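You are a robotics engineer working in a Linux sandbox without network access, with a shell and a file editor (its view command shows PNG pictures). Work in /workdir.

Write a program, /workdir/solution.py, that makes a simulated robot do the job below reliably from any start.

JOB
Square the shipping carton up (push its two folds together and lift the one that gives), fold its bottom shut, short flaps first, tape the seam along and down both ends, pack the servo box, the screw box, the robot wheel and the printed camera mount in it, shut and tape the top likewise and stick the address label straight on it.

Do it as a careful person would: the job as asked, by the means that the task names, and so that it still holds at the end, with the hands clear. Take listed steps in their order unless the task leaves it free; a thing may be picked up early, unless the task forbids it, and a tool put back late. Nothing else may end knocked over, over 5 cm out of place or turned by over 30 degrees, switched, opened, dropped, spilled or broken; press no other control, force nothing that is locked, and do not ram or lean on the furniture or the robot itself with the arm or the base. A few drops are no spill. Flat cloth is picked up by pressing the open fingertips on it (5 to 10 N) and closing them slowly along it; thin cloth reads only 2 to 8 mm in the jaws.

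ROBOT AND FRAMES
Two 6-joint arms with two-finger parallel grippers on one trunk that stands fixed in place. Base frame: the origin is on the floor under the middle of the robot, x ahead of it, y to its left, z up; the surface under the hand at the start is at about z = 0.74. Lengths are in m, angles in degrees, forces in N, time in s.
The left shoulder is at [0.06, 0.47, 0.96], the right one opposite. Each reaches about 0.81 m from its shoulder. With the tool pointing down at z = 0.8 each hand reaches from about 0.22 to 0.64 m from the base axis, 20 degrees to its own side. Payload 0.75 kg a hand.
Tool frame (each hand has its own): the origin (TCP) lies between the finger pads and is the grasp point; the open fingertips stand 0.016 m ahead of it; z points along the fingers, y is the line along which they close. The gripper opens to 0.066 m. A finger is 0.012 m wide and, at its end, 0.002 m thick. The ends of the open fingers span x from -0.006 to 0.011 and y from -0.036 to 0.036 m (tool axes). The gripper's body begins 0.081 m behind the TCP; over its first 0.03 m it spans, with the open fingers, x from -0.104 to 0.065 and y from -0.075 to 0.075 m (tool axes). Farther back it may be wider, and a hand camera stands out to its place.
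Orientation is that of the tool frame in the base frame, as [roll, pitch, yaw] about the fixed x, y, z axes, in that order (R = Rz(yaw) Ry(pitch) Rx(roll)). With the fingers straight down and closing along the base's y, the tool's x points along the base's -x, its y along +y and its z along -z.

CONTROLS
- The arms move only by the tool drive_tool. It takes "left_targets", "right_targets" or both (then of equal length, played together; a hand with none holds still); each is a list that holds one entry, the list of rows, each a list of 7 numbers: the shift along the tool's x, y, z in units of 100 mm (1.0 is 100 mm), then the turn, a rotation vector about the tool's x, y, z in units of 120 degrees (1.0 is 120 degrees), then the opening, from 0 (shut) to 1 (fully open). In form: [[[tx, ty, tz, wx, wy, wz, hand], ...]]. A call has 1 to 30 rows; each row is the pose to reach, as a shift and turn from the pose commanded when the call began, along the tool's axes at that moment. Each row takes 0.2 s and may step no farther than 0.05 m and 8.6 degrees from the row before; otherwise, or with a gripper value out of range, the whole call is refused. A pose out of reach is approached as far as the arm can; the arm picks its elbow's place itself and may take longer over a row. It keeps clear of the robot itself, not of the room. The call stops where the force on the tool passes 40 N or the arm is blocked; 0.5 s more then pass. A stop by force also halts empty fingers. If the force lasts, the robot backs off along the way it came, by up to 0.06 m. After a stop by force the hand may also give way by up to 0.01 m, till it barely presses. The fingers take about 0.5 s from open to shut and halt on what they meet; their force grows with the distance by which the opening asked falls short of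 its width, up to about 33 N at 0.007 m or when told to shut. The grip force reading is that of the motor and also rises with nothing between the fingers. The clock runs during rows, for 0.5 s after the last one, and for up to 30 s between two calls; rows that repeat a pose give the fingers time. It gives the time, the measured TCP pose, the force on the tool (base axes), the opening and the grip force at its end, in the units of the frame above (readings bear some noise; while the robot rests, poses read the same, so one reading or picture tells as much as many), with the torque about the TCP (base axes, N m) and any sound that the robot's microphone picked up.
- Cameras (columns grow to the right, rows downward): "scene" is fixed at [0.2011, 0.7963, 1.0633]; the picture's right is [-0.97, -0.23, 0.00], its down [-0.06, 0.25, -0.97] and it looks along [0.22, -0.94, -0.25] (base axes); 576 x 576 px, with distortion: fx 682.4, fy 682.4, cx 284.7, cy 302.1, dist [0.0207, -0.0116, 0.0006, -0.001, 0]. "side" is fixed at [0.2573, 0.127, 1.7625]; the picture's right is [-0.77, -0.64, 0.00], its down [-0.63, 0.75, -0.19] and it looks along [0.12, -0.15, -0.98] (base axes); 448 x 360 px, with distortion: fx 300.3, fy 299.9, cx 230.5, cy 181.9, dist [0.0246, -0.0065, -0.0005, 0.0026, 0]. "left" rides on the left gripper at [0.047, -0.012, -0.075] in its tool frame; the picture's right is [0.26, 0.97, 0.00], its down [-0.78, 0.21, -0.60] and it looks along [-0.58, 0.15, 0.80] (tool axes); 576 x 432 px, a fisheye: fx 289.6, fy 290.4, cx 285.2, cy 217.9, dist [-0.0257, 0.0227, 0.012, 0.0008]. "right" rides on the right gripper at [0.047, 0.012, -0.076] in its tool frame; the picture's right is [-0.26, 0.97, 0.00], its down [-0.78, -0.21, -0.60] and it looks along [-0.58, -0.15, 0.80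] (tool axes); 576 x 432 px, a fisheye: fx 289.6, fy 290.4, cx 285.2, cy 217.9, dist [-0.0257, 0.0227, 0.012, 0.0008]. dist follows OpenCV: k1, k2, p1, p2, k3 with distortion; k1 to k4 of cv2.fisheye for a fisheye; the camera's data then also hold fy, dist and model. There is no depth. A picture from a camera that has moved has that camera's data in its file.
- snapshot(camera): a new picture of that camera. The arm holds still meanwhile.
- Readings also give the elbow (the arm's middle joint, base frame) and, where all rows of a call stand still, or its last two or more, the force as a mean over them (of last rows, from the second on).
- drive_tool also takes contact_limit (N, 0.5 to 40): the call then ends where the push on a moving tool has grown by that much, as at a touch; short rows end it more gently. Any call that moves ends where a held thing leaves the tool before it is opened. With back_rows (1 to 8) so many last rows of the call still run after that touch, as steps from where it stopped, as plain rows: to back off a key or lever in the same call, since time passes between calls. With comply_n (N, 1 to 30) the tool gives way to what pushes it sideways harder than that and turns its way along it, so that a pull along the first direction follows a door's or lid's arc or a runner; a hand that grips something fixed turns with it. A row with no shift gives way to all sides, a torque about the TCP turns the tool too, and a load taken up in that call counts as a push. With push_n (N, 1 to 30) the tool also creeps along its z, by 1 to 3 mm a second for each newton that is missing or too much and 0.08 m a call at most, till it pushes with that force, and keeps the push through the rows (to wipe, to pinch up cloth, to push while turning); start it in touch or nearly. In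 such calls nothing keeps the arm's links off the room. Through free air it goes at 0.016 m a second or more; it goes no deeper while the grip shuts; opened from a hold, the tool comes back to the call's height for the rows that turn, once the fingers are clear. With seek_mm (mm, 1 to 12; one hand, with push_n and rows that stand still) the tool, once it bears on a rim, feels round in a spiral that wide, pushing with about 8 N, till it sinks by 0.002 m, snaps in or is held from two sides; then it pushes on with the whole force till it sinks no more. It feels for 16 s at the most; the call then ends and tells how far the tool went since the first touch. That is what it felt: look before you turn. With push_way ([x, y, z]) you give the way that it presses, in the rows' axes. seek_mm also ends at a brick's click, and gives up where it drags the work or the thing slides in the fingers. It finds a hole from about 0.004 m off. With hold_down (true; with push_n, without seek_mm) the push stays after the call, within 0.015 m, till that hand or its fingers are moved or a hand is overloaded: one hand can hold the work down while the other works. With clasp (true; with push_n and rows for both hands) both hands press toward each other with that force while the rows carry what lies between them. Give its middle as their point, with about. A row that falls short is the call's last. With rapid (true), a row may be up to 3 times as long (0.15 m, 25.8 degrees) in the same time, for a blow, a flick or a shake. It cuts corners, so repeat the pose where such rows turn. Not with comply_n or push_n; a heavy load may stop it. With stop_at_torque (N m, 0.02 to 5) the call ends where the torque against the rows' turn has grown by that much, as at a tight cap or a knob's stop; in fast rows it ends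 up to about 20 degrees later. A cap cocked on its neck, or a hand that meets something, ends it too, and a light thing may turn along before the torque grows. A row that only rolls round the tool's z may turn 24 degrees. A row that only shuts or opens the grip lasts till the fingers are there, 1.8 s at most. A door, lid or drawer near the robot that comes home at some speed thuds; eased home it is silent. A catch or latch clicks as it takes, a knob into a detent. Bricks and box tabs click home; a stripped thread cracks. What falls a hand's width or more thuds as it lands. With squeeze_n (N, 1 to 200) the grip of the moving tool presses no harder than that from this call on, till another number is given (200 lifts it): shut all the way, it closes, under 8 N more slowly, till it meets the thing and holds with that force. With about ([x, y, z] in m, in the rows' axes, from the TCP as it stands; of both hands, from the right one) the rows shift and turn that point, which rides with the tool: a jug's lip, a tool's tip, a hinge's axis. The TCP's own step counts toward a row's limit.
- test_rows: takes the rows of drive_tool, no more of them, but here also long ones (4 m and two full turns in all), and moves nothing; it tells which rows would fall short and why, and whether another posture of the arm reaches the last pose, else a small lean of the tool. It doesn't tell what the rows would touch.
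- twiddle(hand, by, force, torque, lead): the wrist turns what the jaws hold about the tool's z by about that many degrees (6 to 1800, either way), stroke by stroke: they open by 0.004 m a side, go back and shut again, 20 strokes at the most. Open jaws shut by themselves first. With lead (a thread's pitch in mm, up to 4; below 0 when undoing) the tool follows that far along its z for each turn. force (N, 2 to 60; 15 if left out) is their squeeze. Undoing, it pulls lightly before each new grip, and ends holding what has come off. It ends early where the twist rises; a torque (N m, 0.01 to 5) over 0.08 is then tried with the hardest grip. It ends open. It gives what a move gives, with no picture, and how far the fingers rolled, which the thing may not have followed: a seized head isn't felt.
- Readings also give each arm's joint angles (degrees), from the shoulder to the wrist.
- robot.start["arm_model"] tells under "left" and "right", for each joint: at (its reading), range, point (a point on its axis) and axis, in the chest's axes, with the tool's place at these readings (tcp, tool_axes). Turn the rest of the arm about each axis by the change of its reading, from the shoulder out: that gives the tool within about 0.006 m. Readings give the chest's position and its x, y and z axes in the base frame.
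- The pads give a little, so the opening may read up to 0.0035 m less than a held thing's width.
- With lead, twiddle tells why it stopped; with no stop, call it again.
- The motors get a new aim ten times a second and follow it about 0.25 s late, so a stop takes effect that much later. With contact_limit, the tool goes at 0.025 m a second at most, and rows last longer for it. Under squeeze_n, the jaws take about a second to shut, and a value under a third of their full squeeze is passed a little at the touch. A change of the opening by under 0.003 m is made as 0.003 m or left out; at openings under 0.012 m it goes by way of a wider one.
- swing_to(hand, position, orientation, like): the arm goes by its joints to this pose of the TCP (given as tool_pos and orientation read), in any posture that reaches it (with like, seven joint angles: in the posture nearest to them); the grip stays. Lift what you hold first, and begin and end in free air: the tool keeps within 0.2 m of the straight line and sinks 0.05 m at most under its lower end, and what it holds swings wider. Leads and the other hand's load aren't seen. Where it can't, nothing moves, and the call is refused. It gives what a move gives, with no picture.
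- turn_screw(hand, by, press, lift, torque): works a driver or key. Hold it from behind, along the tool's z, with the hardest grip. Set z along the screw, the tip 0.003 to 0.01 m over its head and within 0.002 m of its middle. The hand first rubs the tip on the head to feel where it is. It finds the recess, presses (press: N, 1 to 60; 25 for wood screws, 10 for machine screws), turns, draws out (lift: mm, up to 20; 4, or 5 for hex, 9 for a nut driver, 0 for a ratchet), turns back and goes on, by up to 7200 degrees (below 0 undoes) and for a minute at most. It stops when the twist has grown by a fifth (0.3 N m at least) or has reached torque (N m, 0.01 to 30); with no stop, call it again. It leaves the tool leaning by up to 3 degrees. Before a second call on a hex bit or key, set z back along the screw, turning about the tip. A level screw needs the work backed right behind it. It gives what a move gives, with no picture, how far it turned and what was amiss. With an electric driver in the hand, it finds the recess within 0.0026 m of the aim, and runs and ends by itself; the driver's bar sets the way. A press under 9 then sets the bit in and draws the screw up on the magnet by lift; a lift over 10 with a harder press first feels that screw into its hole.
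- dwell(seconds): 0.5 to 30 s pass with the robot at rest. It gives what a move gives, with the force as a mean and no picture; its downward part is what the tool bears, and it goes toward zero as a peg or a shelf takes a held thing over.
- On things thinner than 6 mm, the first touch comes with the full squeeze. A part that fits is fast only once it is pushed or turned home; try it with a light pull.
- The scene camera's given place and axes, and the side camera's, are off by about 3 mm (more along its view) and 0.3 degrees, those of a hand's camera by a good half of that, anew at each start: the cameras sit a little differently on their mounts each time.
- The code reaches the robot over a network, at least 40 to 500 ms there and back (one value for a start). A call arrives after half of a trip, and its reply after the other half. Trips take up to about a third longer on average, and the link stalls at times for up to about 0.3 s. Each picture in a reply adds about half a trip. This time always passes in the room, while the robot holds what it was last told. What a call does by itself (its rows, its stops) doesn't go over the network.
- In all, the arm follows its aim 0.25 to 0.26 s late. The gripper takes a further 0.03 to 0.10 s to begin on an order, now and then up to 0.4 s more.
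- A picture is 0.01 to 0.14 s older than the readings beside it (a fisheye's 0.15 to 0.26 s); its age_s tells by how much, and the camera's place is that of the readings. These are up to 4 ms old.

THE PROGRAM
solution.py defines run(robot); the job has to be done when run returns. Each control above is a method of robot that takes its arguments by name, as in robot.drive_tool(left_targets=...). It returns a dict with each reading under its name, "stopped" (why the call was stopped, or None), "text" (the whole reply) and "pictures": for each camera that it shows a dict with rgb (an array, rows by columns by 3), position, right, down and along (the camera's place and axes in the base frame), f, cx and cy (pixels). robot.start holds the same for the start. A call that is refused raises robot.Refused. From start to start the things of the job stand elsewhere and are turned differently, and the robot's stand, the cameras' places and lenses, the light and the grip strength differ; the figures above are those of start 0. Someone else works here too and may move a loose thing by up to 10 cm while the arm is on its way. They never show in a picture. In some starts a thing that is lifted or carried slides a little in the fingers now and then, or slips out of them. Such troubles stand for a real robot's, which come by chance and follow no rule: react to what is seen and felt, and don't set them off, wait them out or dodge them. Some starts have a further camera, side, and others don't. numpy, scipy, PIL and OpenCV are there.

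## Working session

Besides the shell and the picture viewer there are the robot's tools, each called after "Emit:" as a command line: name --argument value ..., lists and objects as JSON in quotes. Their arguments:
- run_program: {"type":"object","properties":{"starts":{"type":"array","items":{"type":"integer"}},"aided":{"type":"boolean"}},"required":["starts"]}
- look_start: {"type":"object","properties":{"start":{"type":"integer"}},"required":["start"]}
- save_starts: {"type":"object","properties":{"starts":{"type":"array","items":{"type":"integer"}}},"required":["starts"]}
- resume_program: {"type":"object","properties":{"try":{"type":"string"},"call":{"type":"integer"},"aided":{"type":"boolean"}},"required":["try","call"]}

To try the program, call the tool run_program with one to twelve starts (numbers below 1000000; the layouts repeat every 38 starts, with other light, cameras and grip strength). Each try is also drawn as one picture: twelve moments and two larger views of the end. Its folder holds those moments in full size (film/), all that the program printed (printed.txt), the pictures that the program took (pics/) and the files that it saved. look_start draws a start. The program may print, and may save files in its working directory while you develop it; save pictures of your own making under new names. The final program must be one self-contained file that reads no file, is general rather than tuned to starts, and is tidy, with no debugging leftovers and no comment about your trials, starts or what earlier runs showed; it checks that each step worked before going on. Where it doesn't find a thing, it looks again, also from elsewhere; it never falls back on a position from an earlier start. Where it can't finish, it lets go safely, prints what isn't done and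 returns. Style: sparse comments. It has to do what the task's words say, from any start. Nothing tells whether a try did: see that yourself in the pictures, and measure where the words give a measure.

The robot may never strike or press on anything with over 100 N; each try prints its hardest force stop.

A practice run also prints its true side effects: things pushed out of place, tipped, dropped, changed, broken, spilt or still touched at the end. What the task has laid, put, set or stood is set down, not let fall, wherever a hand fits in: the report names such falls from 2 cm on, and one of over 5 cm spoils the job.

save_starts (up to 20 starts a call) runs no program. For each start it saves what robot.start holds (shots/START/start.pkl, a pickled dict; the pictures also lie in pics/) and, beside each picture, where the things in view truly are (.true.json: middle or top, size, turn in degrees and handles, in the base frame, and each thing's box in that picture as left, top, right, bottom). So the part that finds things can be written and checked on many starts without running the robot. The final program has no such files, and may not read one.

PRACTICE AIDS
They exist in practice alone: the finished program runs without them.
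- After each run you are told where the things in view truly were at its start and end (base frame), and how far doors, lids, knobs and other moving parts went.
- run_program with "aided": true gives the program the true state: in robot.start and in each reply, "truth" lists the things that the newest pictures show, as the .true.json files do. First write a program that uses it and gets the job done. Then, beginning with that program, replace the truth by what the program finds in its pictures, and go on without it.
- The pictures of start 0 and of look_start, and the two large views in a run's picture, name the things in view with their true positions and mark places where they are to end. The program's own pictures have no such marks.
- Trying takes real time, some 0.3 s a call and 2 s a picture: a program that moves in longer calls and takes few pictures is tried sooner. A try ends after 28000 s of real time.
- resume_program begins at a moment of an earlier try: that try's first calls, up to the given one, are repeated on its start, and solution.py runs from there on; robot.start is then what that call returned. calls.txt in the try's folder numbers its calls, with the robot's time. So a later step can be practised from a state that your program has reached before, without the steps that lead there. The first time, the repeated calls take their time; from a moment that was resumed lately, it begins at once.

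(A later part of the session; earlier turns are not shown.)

View /workdir/v/a.png

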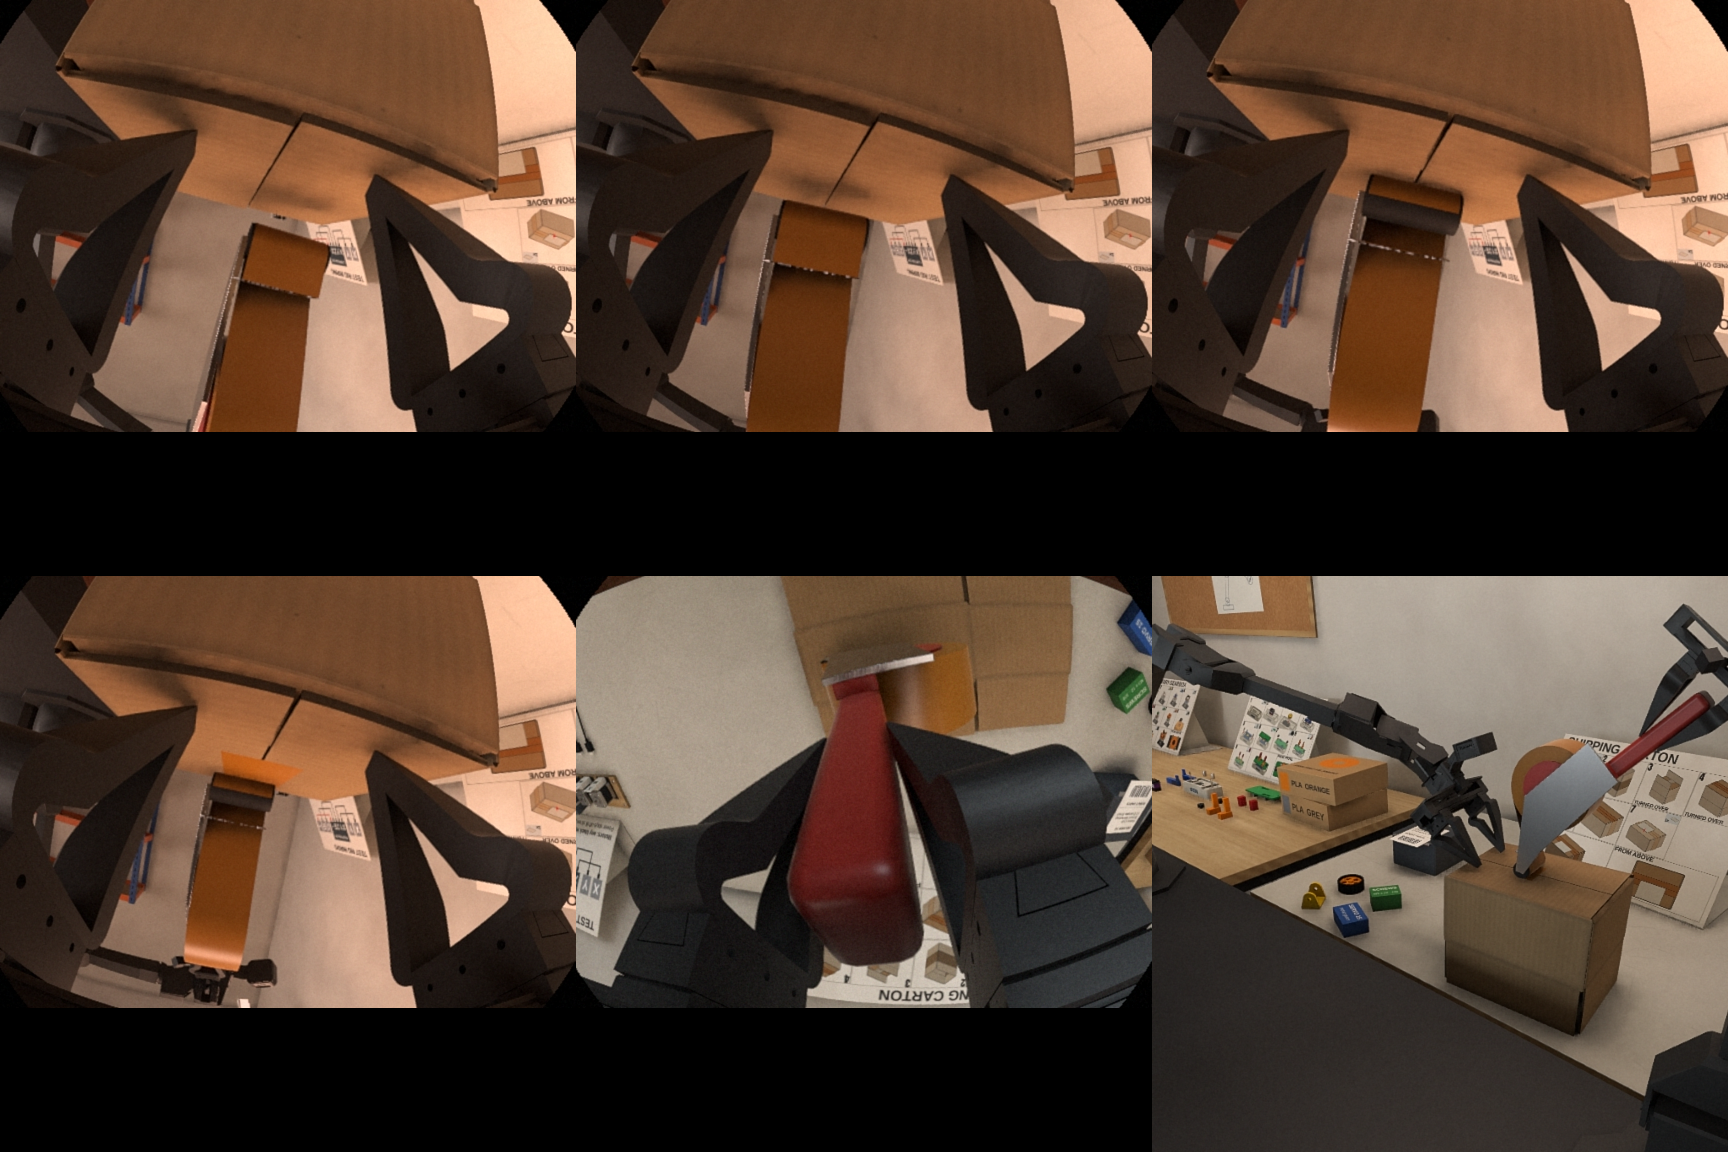

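```bash
cd /workdir && grep -v "^      err" runs/033_start1/printed.txt | cut -c1-150 | sed 's/box \[//; s/tilt [0-9.]*//' | head -24; cut -c1-170 runs/035_start1/printed.txt | sed 's/\[0.*//' | head -13; cut -c1-100 runs/041_start1/printed.txt | head -14;  cut -c1-100 runs/042_start1/printed.txt | tail -9
```

```text
swing right margin 12 [ 25.  46.  26.  34.  98. -70.]
a 5 t=174  0.384 -0.155  0.866] u -81.3  bbf=12 fbf=14 lbf=91 lw=92 rbf=90 | l [21.  7. 15.] r [-10.  11.  21.] 
a 18 t=175  0.381 -0.154  0.866] u -85.7  bbf=16 fbf=28 lbf=91 lw=92 rbf=90 | l [23.  8. 18.] r [-14.  17.  17.] 
a 30 t=176  0.381 -0.154  0.866] u -85.5  bbf=24 fbf=34 lbf=91 lw=92 rbf=90 | l [35. 12. 15.] r [-20.  20.  11.] 
a 42 t=177  0.384 -0.153  0.866] u -85.4  bbf=44 btf=2 fbf=46 lbf=91 lw=92 rbf=90 | l [37. 14. 12.] r [-20.  22.   5.] 
a 55 t=178  0.388 -0.153  0.866] u -84.6  bbf=73 btf=5 fbf=54 lbf=91 lw=92 rbf=90 | l [30. 14.  5.] r [-18.  20.   7.] 
a 68 t=179  0.386 -0.151  0.866] u -84.4  bbf=79 btf=3 fbf=68 lbf=91 lw=92 rbf=90 | l [15.  9.  4.] r [-12.  14.   2.] 
a 82 t=180  0.387 -0.151  0.866] u -84.5  bbf=90 btf=3 fbf=82 lbf=91 lw=92 rbf=90 | l [3. 5. 1.] r [-8. 10. -4.] 
a 92 t=181  0.39  -0.151  0.866] u -84.6  bbf=90 btf=5 fbf=90 ftf=-3 lbf=91 lw=92 rbf=90 | l [-5.  4. -3.] r [ -8.   7. -17.] 
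held t=190  0.39  -0.151  0.866] u -84.3  bbf=90 btf=6 fbf=90 ftf=-3 lbf=91 lw=92 rbf=90 | l [-5.  4. -3.] r [ -9.   7. -17.] 
free t=191  0.385 -0.154  0.866] u -85.5  bbf=70 fbf=66 lbf=91 lw=90 rbf=90 | l [ 4.  1. 25.] r [ 2.  1. 18.] 
free t=192  0.385 -0.154  0.866] u -85.5  bbf=53 fbf=53 lbf=91 lw=90 rbf=90 | l [-3. -1. 43.] r [ 3. -1.  8.] 
free t=194  0.385 -0.154  0.866] u -85.5  bbf=53 fbf=53 lbf=91 lw=90 rbf=90 | l [-3.  1. 42.] r [ 2. -0.  9.] 
[swing] t=197.2
   r p=[ 0.4494 -0.418   0.9689] lag=[ 0.6 -2.  11.1] dR=1.8 F=[ 9.5  1.8 -0.4] gap=0.0660 q=[ 7.4  9.7 95.2  0.4 76.9  7.1]
   stops so far: 1, the hardest at 40 N
h [-6. -0.  6.] pitch -5.2 roll -3.6 28.5
straddle 0.080 t=219  0.384 -0.154  0.866] u -85.5  bbf=53 fbf=53 lbf=91 lw=90 rbf=90 | l [-1. -1. 18.] r [ 3. -1. 10.] 
straddle 0.060 t=220  0.384 -0.154  0.866] u -85.5  bbf=53 fbf=53 lbf=91 lw=90 rbf=90 | l [-2. -1. 12.] r [ 2. -1. 10.] 
straddle 0.040 t=221  0.384 -0.154  0.866] u -85.5  bbf=53 fbf=53 lbf=91 lw=90 rbf=90 | l [-3. -1. 13.] r [ 2. -1. 10.] 
straddle 0.020 t=222  0.384 -0.154  0.866] u -85.5  bbf=58 fbf=62 lbf=91 lw=90 rbf=90 | l [-4. -1.  7.] r [ 2. -1. 10.] 
straddle 0.005 t=223  0.384 -0.154  0.866] u -85.5  bbf=74 fbf=76 lbf=91 lw=90 rbf=90 | l [-6.  0.  2.] r [ 2. -1. 10.] 
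straddle -0.002 t=224  0.384 -0.154  0.866] u -85.5  bbf=85 fbf=84 lbf=91 lw=90 rbf=90 | l [-7.  1. -2.] r [ 2. -1. 10.] 
straddle -0.002 t=224  0.384 -0.154  0.866] u -85.5  bbf=90 fbf=88 lbf=91 lw=90 rbf=90 | l [-6.  2. -3.] r [ 2. -1. 10.] 
over t=228 ro [10. 27. 34.] phi 59 lean 4.0 skew 0.9 lag [-2. -4. 12.] F 
servo t=229 ro [ 5.  7. 34.] phi 56 lean -0.0 skew 0.7 lag [-3. -9. 17.] F [-2. 11.  0.] 
servo t=230 ro [ 2. -3. 30.] phi 55 lean -0.0 skew -1.1 lag [-3. -7. 16.] F [-2. 12.  2.] 
servo t=231 ro [-1. -1. 26.] phi 55 lean -0.0 skew -0.2 lag [-3. -7. 16.] F [-1. 13.  2.] 
down t=232 ro [ 2. -3. 15.] phi 55 lean -0.0 skew -1.0 lag [-2. -6. 16.] F [-3. 13.  1.] 
down t=233 ro [ 1. -2. 12.] phi 54 lean -0.0 skew -0.8 lag [ 0. -4. 11.] F [-1. 10.  4.] 
down t=234 ro [-1. -1. 11.] phi 53 lean -0.0 skew -0.3 lag [ 2. -2.  4.] F [-0.  8.  9.] 
down t=235 ro [-6. -0. 12.] phi 50 lean 0.1 skew -0.1 lag [ 2. -1. -0.] F [ 1.  7. 10.] 
down t=236 ro [-15.   0.  12.] phi 46 lean 0.0 skew 0.1 lag [ 1. -2. -0.] F [ 1.  6. 11.] 
on t=238 ro [ 8. -2. 11.] phi 45 lean 0.0 skew -0.6 lag [ 7. -2.  1.] F [-2.  8.  7.] 
on t=239 ro [39. -4. 11.] phi 45 lean 0.1 skew -1.2 lag [ 5. -1.  2.] F [-1.  5.  6.] 
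on t=241 ro [69. -7. 11.] phi 45 lean 0.1 skew -1.2 lag [6. 2. 2.] F [-3. -6. -1.] 
     l lag [ -6.   4. -17.] F [ 4. -5. 16.] r lag [1. 1. 8.] F [-6.  2. -2.] ['heard: rip']
to 126 -25 28 t=251 ro [124.   2. -28.] phi 27 lean -0.0 skew -0.0 lag [-2.  0. 14.] F [ 5.  7. -6.]
to 123 -25 28 t=252 ro [123.   1. -28.] phi 28 lean 0.0 skew -0.1 lag [-3. -1. 16.] F [ 4.  6. -7.] 
by -4 0 2 t=252 ro [122.  -0. -26.] phi 28 lean 0.0 skew -0.1 lag [-4. -1. 16.] F [ 5.  5. -7.] [0.3
by -4 0 2 t=253 ro [122.  -0. -26.] phi 29 lean -0.0 skew -0.1 lag [-7. -1. 16.] F [ 7.  7. -6.] [0.
by -4 0 2 t=254 ro [123.  -0. -29.] phi 31 lean -0.0 skew -0.4 lag [-8. -1. 16.] F [ 8.  9. -6.] [0.
by -4 0 2 t=255 ro [121.   1. -31.] phi 32 lean -0.0 skew 0.2 lag [-8. -1. 16.] F [ 8.  8. -5.] [0.3
by -4 0 2 t=256 ro [122.   1. -35.] phi 34 lean 0.0 skew 0.2 lag [-8. -1. 16.] F [ 7.  8. -5.] [0.30
by 0 0 -10 t=257 ro [123.  -0. -42.] phi 34 lean 0.0 skew -0.3 lag [-7. -0. 11.] F [ 7.  6. -3.] [0.
by 20 0 0 t=258 ro [133.  -3. -38.] phi 34 lean -0.0 skew -0.3 lag [1. 3. 8.] F [-5. -7. -5.] [0.309
to 126 -45 5 t=261 ro [127.  -2. -45.] phi 5 lean -0.0 skew -0.4 lag [3. 2. 7.] F [-5. -5. -1.] [0.3
to 123 -45 5 t=262 ro [126.  -0. -42.] phi 4 lean -0.0 skew -0.0 lag [-1.  2.  8.] F [ 1. -1. -2.] [
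by -3 0 0 t=263 ro [123.  -2. -44.] phi 4 lean -0.0 skew -0.4 lag [-1.  1.  9.] F [ 3.  3. -3.] [0.3
by -3 0 0 t=264 ro [122.   0. -45.] phi 4 lean -0.0 skew -0.0 lag [-3.  2. 11.] F [ 5.  3. -6.] [0.3
by [121.   2. -36.] phi 45 lag -8 F 6 
by [123.   6. -37.] phi 46 lag -13 F 8 ['heard: rip']
by [127.  -0. -29.] phi 45 lag -1 F -3 
to [137.  -0. -41.] phi 51 lag -3 F 1 
to [135.   3. -41.] phi 52 lag -4 F 3 
by [130.   3. -41.] phi 53 lag -4 F 3 
by [125.   3. -40.] phi 53 lag -5 F 3 
by [126.   5. -40.] phi 54 lag -10 F 6 ['heard: snap']
to [157.  -2. -31.] phi 53 lag -1 F -3 
```

```bash
cd /workdir && ls -la . src exp && cat b.sh mk.sh
```

```text
.:
total 232
drwxr-xr-x 11 agent agent  4096 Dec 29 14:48 .
drwxr-xr-x 22 root  root   4096 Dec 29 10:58 ..
drwxr-xr-x  2 agent agent  4096 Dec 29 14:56 __pycache__
-rw-r--r--  1 agent agent   913 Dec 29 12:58 armfit.py
-rwxr-xr-x  1 agent agent   136 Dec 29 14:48 b.sh
-rw-r--r--  1 agent agent  1838 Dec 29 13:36 calib.py
-rw-r--r--  1 agent agent  3034 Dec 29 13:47 calib2.py
-rw-r--r--  1 agent agent  1805 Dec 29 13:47 calib3.py
-rw-r--r--  1 agent agent  4794 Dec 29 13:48 calib4.py
-rw-r--r--  1 agent agent   210 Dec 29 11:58 chk.py
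-rw-r--r--  1 agent agent  1778 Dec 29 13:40 col.py
-rw-r--r--  1 agent agent  1096 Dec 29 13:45 dims.py
drwxr-xr-x  2 agent agent  4096 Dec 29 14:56 exp
-rw-r--r--  1 agent agent  4402 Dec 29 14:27 faults.pkl
-rw-r--r--  1 agent agent  1650 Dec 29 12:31 lay.py
-rw-r--r--  1 agent agent   810 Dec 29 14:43 lay2.py
-rw-r--r--  1 agent agent 15056 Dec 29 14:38 layouts.pkl
-rwxr-xr-x  1 agent agent   245 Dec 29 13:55 mk.sh
drwxr-xr-x  3 agent agent  4096 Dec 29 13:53 old
drwxr-xr-x  2 agent agent  4096 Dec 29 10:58 pics
drwxr-xr-x 66 agent agent  4096 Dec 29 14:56 runs
-rw-r--r--  1 agent agent  1614 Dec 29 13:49 sag.py
-rw-r--r--  1 agent agent   810 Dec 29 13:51 sag2.py
drwxr-xr-x 54 agent agent  4096 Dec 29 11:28 shots
-rw-r--r--  1 agent agent 63728 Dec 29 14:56 solution.py
drwxr-xr-x  2 agent agent  4096 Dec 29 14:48 src
drwxr-xr-x  3 agent agent  4096 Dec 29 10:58 start0
-rw-r--r--  1 agent agent  2493 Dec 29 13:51 stiff.py
-rw-r--r--  1 agent agent   785 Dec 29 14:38 t1.py
-rw-r--r--  1 agent agent  1632 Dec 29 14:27 t2.py
-rw-r--r--  1 agent agent   910 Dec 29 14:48 t3.py
-rw-r--r--  1 agent agent   244 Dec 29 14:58 t4.py
-rw-r--r--  1 agent agent   627 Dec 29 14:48 t5.py
-rw-r--r--  1 agent agent   993 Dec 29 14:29 tab.py
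-rw-r--r--  1 agent agent  3186 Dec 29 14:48 tools.py
drwxr-xr-x  2 agent agent  4096 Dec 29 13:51 v

exp:
total 112
drwxr-xr-x  2 agent agent  4096 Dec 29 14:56 .
drwxr-xr-x 11 agent agent  4096 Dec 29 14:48 ..
-rw-r--r--  1 agent agent  1647 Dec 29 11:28 e1.py
-rw-r--r--  1 agent agent  2278 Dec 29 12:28 e10.py
-rw-r--r--  1 agent agent  1195 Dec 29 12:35 e11.py
-rw-r--r--  1 agent agent  1606 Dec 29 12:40 e12.py
-rw-r--r--  1 agent agent  1282 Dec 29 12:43 e13.py
-rw-r--r--  1 agent agent  1692 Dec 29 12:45 e14.py
-rw-r--r--  1 agent agent  1187 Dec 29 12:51 e15.py
-rw-r--r--  1 agent agent  1614 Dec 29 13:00 e16.py
-rw-r--r--  1 agent agent  2132 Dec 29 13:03 e17.py
-rw-r--r--  1 agent agent   970 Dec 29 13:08 e18.py
-rw-r--r--  1 agent agent  1120 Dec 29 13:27 e19.py
-rw-r--r--  1 agent agent  1309 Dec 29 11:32 e2.py
-rw-r--r--  1 agent agent  1184 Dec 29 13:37 e20.py
-rw-r--r--  1 agent agent   638 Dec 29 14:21 e21.py
-rw-r--r--  1 agent agent  1197 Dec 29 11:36 e3.py
-rw-r--r--  1 agent agent  1593 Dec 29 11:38 e4.py
-rw-r--r--  1 agent agent  1061 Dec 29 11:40 e5.py
-rw-r--r--  1 agent agent  1549 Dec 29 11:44 e6.py
-rw-r--r--  1 agent agent  1397 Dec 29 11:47 e7.py
-rw-r--r--  1 agent agent  1128 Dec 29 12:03 e8.py
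-rw-r--r--  1 agent agent  1580 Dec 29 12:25 e9.py
-rw-r--r--  1 agent agent   615 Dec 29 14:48 r1.py
-rw-r--r--  1 agent agent  1722 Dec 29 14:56 r2.py
-rw-r--r--  1 agent agent 11148 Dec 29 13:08 util.py

src:
total 104
drwxr-xr-x  2 agent agent 4096 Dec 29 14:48 .
drwxr-xr-x 11 agent agent 4096 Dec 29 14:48 ..
-rw-r--r--  1 agent agent 9879 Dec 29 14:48 bot.py
-rw-r--r--  1 agent agent 5423 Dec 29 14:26 cam.py
-rw-r--r--  1 agent agent 2926 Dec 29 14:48 dbg.py
-rw-r--r--  1 agent agent 6554 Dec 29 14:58 job1.py
-rw-r--r--  1 agent agent 9443 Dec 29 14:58 job2.py
-rw-r--r--  1 agent agent 4713 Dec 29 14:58 job3.py
-rw-r--r--  1 agent agent 4595 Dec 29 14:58 kin.py
-rw-r--r--  1 agent agent  941 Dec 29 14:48 main_dev.py
-rw-r--r--  1 agent agent 2853 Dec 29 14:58 plan.py
-rw-r--r--  1 agent agent 1475 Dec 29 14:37 room.py
-rw-r--r--  1 agent agent 4593 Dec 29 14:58 scene.py
-rw-r--r--  1 agent agent 8399 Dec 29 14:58 see.py
-rw-r--r--  1 agent agent 2763 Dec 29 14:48 shapes.py
#!/bin/bash
# b.sh exp/x.py : dev build
cd /workdir; ./mk.sh kin cam bot see shapes scene room plan $(ls src/job*.py) dbg main_dev "$@"
#!/bin/bash
# mk.sh file... : builds solution.py from parts (bare names are src/NAME.py)
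cd /workdir; : > solution.py
for f in "$@"; do if [ -f "$f" ]; then cat "$f"; else cat src/$f.py; fi >> solution.py; done
python3 -m py_compile solution.py
```

```bash
cd /workdir && wc -l src/*.py && cat src/kin.py src/bot.py
```

```text
  218 src/bot.py
  105 src/cam.py
   84 src/dbg.py
  121 src/job1.py
  165 src/job2.py
   85 src/job3.py
  164 src/kin.py
   36 src/main_dev.py
   63 src/plan.py
   35 src/room.py
   93 src/scene.py
  155 src/see.py
   62 src/shapes.py
 1386 total
import math
import re

import cv2
import numpy as np
from scipy.spatial.transform import Rotation as Rot

X, Y, Z = np.eye(3)
LEFT, RIGHT = 1, -1
TABLE = 0.74


class Failed(Exception):
    pass


# ---------------------------------------------------------------- geometry

def vec(*a):
    return np.array(a, float)


def norm(v):
    return float(np.linalg.norm(v))


def unit(v):
    return np.asarray(v, float) / norm(v)


def flat(v):
    return vec(v[0], v[1], 0)


def sin(deg):
    return math.sin(math.radians(deg))


def cos(deg):
    return math.cos(math.radians(deg))


def spun(rotvec):
    return cv2.Rodrigues(np.asarray(rotvec, float))[0]


def turn(axis, deg):
    return spun(unit(axis) * math.radians(deg))


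def heading(deg):
    return vec(cos(deg), sin(deg), 0)


def bearing(v):
    return math.degrees(math.atan2(v[1], v[0]))


def slant(way, dip):
    return unit(way) * cos(dip) - Z * sin(dip)


def wrap(deg, period=360):
    return (deg + period / 2) % period - period / 2


def rotvec(R):
    return Rot.from_matrix(R).as_rotvec()


def angle_between(Ra, Rb):
    return math.degrees(math.acos(np.clip((np.trace(Ra.T @ Rb) - 1) / 2, -1, 1)))


def frame(z, x=None, y=None):
    z = unit(z)
    if x is not None:
        x = unit(x - z * (z @ x))
        return np.column_stack([x, np.cross(z, x), z])
    y = unit(y - z * (z @ y))
    return np.column_stack([np.cross(y, z), y, z])


def pointing(azimuth, dip, roll=0):
    """Tool axes with the jaws level and the camera underneath, then rolled."""
    return frame(slant(heading(azimuth), dip), y=heading(azimuth + 90)) @ turn(Z, roll)


# -------------------------------------------------------------- kinematics

UPPER, FORE, HAND, CRANK = 0.30594, 0.3, 0.2, math.atan2(0.06, 0.3)
Q_LOW, Q_HIGH = vec(-175, -104, 14, -175, -105, -175), vec(175, 70, 163, 175, 126, 175)
MIRROR = {LEFT: np.diag([1.0, -1.0, 1.0]), RIGHT: np.eye(3)}
FLANGE = turn(Y, 90)


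def shoulder(side):
    return vec(0.06, 0.47 * side, 0.96)


def links(side, q):
    """Shoulder, elbow, wrist and TCP, and the tool's axes."""
    a, M = np.radians(q), MIRROR[side]
    R = spun(Z * a[0])
    elbow = R @ spun(Y * (a[1] + CRANK)) @ Z * UPPER
    R = R @ spun(Y * (a[1] + a[2] - math.pi / 2))
    wrist = elbow + R[:, 0] * FORE
    R = R @ spun(X * a[3]) @ spun(Y * a[4]) @ spun(X * a[5]) @ FLANGE
    return np.array([0 * Z, elbow, wrist, wrist + R[:, 2] * HAND]) @ M + shoulder(side), M @ R @ M


def forward(side, q):
    points, R = links(side, q)
    return points[3], R


def inverse(side, p, R):
    """Both wrist postures for a pose, not checked against the limits."""
    M = MIRROR[side]
    R = M @ R @ M
    w = M @ (p - shoulder(side)) - R[:, 2] * HAND
    d = norm(w)
    if not 0.05 < d < UPPER + FORE - 1e-4:
        return []
    bend = math.acos((d * d - UPPER ** 2 - FORE ** 2) / (2 * UPPER * FORE))
    lean = math.atan2(norm(w[:2]), w[2]) - math.atan2(FORE * math.sin(bend), UPPER + FORE * math.cos(bend))
    q = [math.atan2(w[1], w[0]), lean - CRANK, bend + CRANK]
    W = (spun(Z * q[0]) @ spun(Y * (q[1] + q[2] - math.pi / 2))).T @ R @ FLANGE.T
    b = math.acos(np.clip(W[0, 0], -1, 1))
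    a, c = math.atan2(W[1, 0], -W[2, 0]), math.atan2(W[0, 1], W[0, 2])
    return [wrap(np.degrees(q + [a, b, c])), wrap(np.degrees(q + [a + math.pi, -b, c + math.pi]))]


def margin(q):
    return np.minimum(q - Q_LOW, Q_HIGH - q).min()


def follow(side, q, p, R):
    """The posture for a pose that continues from q, or None."""
    return min((q + wrap(s - q) for s in inverse(side, p, R)), key=lambda s: np.abs(s - q).sum(), default=None)


def posture(side, poses):
    """The joint angles from which a path is followed best, and the least margin on it."""
    best = None, -np.inf
    for first in inverse(side, *poses[0][:2]):
        q, least = first, np.inf
        for pose in poses:
            q = follow(side, q, *pose[:2])
            if q is None:
                return None, -np.inf
            wrist = pose[0] - HAND * pose[1][:, 2]
            least = min(least, margin(q), abs(q[4]) - 5, 600 * max(wrist[2] - 0.915, wrist[0] - 0.21))
        best = max(best, (first, least), key=lambda b: b[1])
    return best


def torques(side, q, push):
    """Joint torques that carry the arm and push with a force at the TCP."""
    def work(q):
        points, R = links(side, q)
        return 6.9 * points[1, 2] + 8.8 * points[2, 2] + 7.8 * (points[3] + R @ vec(-0.015, 0, -0.115))[2] + push @ points[3]
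    now = work(q)
    return np.array([work(q + step) - now for step in np.eye(6) * 0.01]) / math.radians(0.01)


# -------------------------------------------------------------------- arms

YIELD = vec(0.65, 0.121, 0.095, 0.35, 0.3, 1.0)
DRAG, DRAG_PER_TORQUE = vec(0.13, 0.17, 0.46, 0.17, 0.2, 0.25), vec(0, 0.07, 0, 0.3, 0, 0)
FAULTS = np.r_[1.2, 0.3, 0.3, 3.0, 2.0, 3.0, [0.002] * 3, [0.003] * 3, [0.005] * 3]
OPEN, TIP = 0.066, 0.016
FREE = np.zeros(3)


def between(a, b, t):
    return (a[0] + (b[0] - a[0]) * t, a[1] @ spun(rotvec(a[1].T @ b[1]) * t), *(u + (v - u) * t for u, v in zip(a[2:], b[2:])))


class Arm:
    """One arm in true coordinates: it allows for its joints' offsets, sag and friction."""

    def __init__(self, side, reply):
        self.side, self.name = side, 'left' if side == LEFT else 'right'
        self.faults, self.way = 0 * FAULTS, np.zeros(6)
        self.white = self.fingers = None
        self.read(reply)
        self.opening = self.gap
        self.rest()

    def read(self, reply):
        R = Rot.from_euler('xyz', reply[self.name + '_orientation'], degrees=True).as_matrix()
        self.reading = vec(*reply[self.name + '_tool_pos']), R
        rough = np.delete(vec(*reply[self.name + '_joint angles']), 2)
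        fine = follow(self.side, rough, *self.reading)
        self.angles = fine if fine is not None and np.abs(fine - rough).max() < 0.3 else rough
        self.gap, self.force = reply[self.name + '_finger_gap'], vec(*reply[self.name + '_ft_force'])

    def rest(self):
        self.sent, self.goal, self.aim = self.reading, self.pose, self.q
        self.trim, self.push = np.zeros(6), FREE

    def recalibrate(self, faults):
        self.aim, self.faults = self.aim + (faults - self.faults)[:6], faults
        self.goal = self.posed(self.aim)

    def posed(self, q):
        p, R = forward(self.side, q)
        return p + self.faults[12:], R

    @property
    def q(self):
        return self.angles + self.faults[:6]

    @property
    def pose(self):
        return self.posed(self.q)

    @property
    def short(self):
        return self.goal[0] - self.pose[0]

    def command(self, p, R, push):
        """What to send so that the tool comes to a pose and pushes there with a force."""
        q = follow(self.side, self.aim, p - self.faults[12:], R)
        if q is None or margin(q) < -2:
            raise Failed('the %s hand cannot reach %s' % (self.name, np.round(p, 2)))
        self.way = np.clip(self.way + (q - self.aim) / 0.15, -1, 1)
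        self.trim = self.trim * math.exp(-norm(q - self.aim) / 150)
        self.aim, self.goal, self.push = q, (p, R), push
        load = torques(self.side, q, push)
        q = q - self.faults[:6] + YIELD * load + self.way * (DRAG + DRAG_PER_TORQUE * np.abs(load)) + self.trim
        q[2] = max(q[2], 13)
        return forward(self.side, q)

    def correct(self, gain=1.0, most=6.0):
        error = self.aim - self.q
        error[np.abs(error) < 0.1] = 0
        self.way = np.where(error * self.way < 0, np.sign(error), self.way)
        self.trim = np.clip(self.trim + gain * error, -most, most)

    def ease(self, poses):
        return posture(self.side, [(pose[0] - self.faults[12:], pose[1]) for pose in poses])[1]


class Robot:
    def __init__(self, robot):
        self.api = robot
        self.left, self.right = self.arms = Arm(LEFT, robot.start), Arm(RIGHT, robot.start)
        self.heard, self.stopped = '', None

    def take(self, reply):
        for arm in self.arms:
            arm.read(reply)
        self.heard += ' '.join(line for line in reply['text'].split('\n') if line.startswith('heard')) + ' '
        return reply

    def move(self, ways, step=0.04, spin=7.0, insist=0, **options):
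        """Takes each arm through its waypoints (place, axes, opening, push); None keeps a value. False if stopped."""
        now = {arm: (*arm.goal, arm.opening, arm.push) for arm in ways}
        rows = []
        for k in range(max(map(len, ways.values()))):
            then = {}
            for arm, way in ways.items():
                point = (tuple(way[min(k, len(way) - 1)]) + (None,) * 4)[:4]
                then[arm] = tuple(old if new is None else new for old, new in zip(now[arm], point))
            n = math.ceil(max(max(norm(then[arm][0] - now[arm][0]) / step, angle_between(then[arm][1], now[arm][1]) / spin,
                                  norm(then[arm][3] - now[arm][3]) / 4, 0.5) for arm in ways) - 1e-6)
            rows += [{arm: between(now[arm], then[arm], (i + 1) / n) for arm in ways} for i in range(n)]
            now = then
        self.heard = ''
        for _ in range(insist + 1):
            kept = {arm: dict(vars(arm)) for arm in ways}
            try:
                orders = [{arm: (*arm.command(p, R, push), gap) for arm, (p, R, gap, push) in row.items()} for row in rows]
            except Failed:
                for arm in ways:
                    vars(arm).update(kept[arm])
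                raise
            rows = rows[self.play(orders, **options):]
            if not rows:
                return True
        return False

    def play(self, orders, **options):
        """Sends the orders in steps that the controls accept; gives how many of them were carried out."""
        last = {arm: (*arm.sent, arm.opening) for arm in orders[0]}
        steps = []
        for k, order in enumerate(orders):
            n = math.ceil(max(max(norm(order[arm][0] - last[arm][0]) / 0.0495, angle_between(order[arm][1], last[arm][1]) / 8.5, 1)
                              for arm in last))
            steps += [(k, {arm: between(last[arm], order[arm], (i + 1) / n) for arm in last}) for i in range(n)]
            last = order
        size = math.ceil(len(steps) / math.ceil(len(steps) / 30))
        for i in range(0, len(steps), size):
            part, targets = steps[i:i + size], {}
            for arm in last:
                p0, R0 = arm.sent
                targets[arm.name + '_targets'] = [[
                    [*map(float, R0.T @ (p - p0) * 10), *map(float, np.degrees(rotvec(R0.T @ R)) / 120), float(np.clip(gap / OPEN, 0, 1))]
                    for p, R, gap in (row[arm] for _, row in part)]]
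            reply = self.take(self.api.drive_tool(**targets, **options))
            self.stopped = reply['stopped']
            row = re.search(r'stopped in row (\d+)', reply['text'])
            k, reached = part[min(int(row[1]), len(part)) - 1 if row else -1]
            for arm in last:
                *arm.sent, arm.opening = reached[arm]
                if self.stopped:
                    arm.rest()
                elif arm.name + ' hand out of reach' in reply['text']:
                    arm.sent = arm.reading
            if self.stopped:
                return k
        return len(orders)

    def settle(self, *arms, within=0.002, tries=2):
        for _ in range(tries):
            off = [arm for arm in arms if norm(arm.short) > within]
            if off:
                for arm in off:
                    arm.correct()
                self.move({arm: [()] for arm in off})

    def grip(self, arm, opening, **options):
        return self.move({arm: [(None, None, opening)] * 2}, **options)

    def wait(self, seconds):
        self.take(self.api.dwell(seconds=seconds))

    def swing(self, arm, q):
        arm.aim, arm.trim = q, np.zeros(6)
        p, R = arm.command(*arm.posed(q), FREE)
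        reply = self.take(self.api.swing_to(hand=arm.name, position=p.tolist(), like=np.insert(q, 2, 0).tolist(),
                                            orientation=Rot.from_matrix(R).as_euler('xyz', degrees=True).tolist()))
        arm.sent = p, R
        if reply['stopped']:
            arm.rest()

    def travel(self, paths, height, opening=None):
        """Brings each arm, by way of a safe height, to the start of its path in the posture that suits the path."""
        ways = {}
        for arm, path in paths.items():
            q, least = posture(arm.side, [(pose[0] - arm.faults[12:], pose[1]) for pose in path])
            if q is None or least < -5:
                raise Failed('the %s hand cannot reach %s' % (arm.name, np.round(path[0][0], 2)))
            p, R = path[0][:2]
            start, end = (highest(arm, *pose, height) for pose in (arm.goal, (p, R)))
            q0, q1 = follow(arm.side, arm.aim, start, arm.goal[1]), follow(arm.side, q, end, R)
            way = [(start, arm.goal[1])]
            n = math.ceil(max(norm(end - start) / 0.04, np.abs(q1 - q0).max() / 7, 1))
            way += [(start + (end - start) * t, forward(arm.side, q0 + (q1 - q0) * t)[1], opening) for t in np.linspace(0, 1, n + 1)[1:]]
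            if not joins(arm, way, q1):
                way = [(start, arm.goal[1])] + [(*arm.posed(q0 + (q1 - q0) * t), opening) for t in np.linspace(0, 1, n + 1)[1:]]
                if not joins(arm, way, q1) or min(w[0][2] for w in way) < min(start[2], end[2]) - 0.02:
                    self.move({arm: way[:1]})
                    self.swing(arm, q1)
                    way = []
            ways[arm] = way + [(p, R, opening)]
        longest = max(map(len, ways.values()))
        return self.move({arm: way[:-1] + way[-2:-1] * (longest - len(way)) + way[-1:] for arm, way in ways.items()}, step=0.045, spin=8)

    def look(self, arm):
        shot = Shot(self.api.snapshot(camera=arm.name)['pictures'][arm.name], arm.white, arm)
        shot.fingers = arm.fingers if arm.gap > 0.06 else None
        return shot


def highest(arm, p, R, height):
    """The point over p, up to a height, that the arm still reaches."""
    for z in np.arange(height, p[2], -0.02):
        if arm.ease([(vec(p[0], p[1], z), R)]) > 0:
            return vec(p[0], p[1], z)
    return p


def joins(arm, way, end):
    q = arm.aim
    for pose in way:
        q = follow(arm.side, q, pose[0] - arm.faults[12:], pose[1])
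        if q is None or margin(q) < 2 or abs(q[4]) < 8:
            return False
    return np.abs(q - end).max() < 20
```

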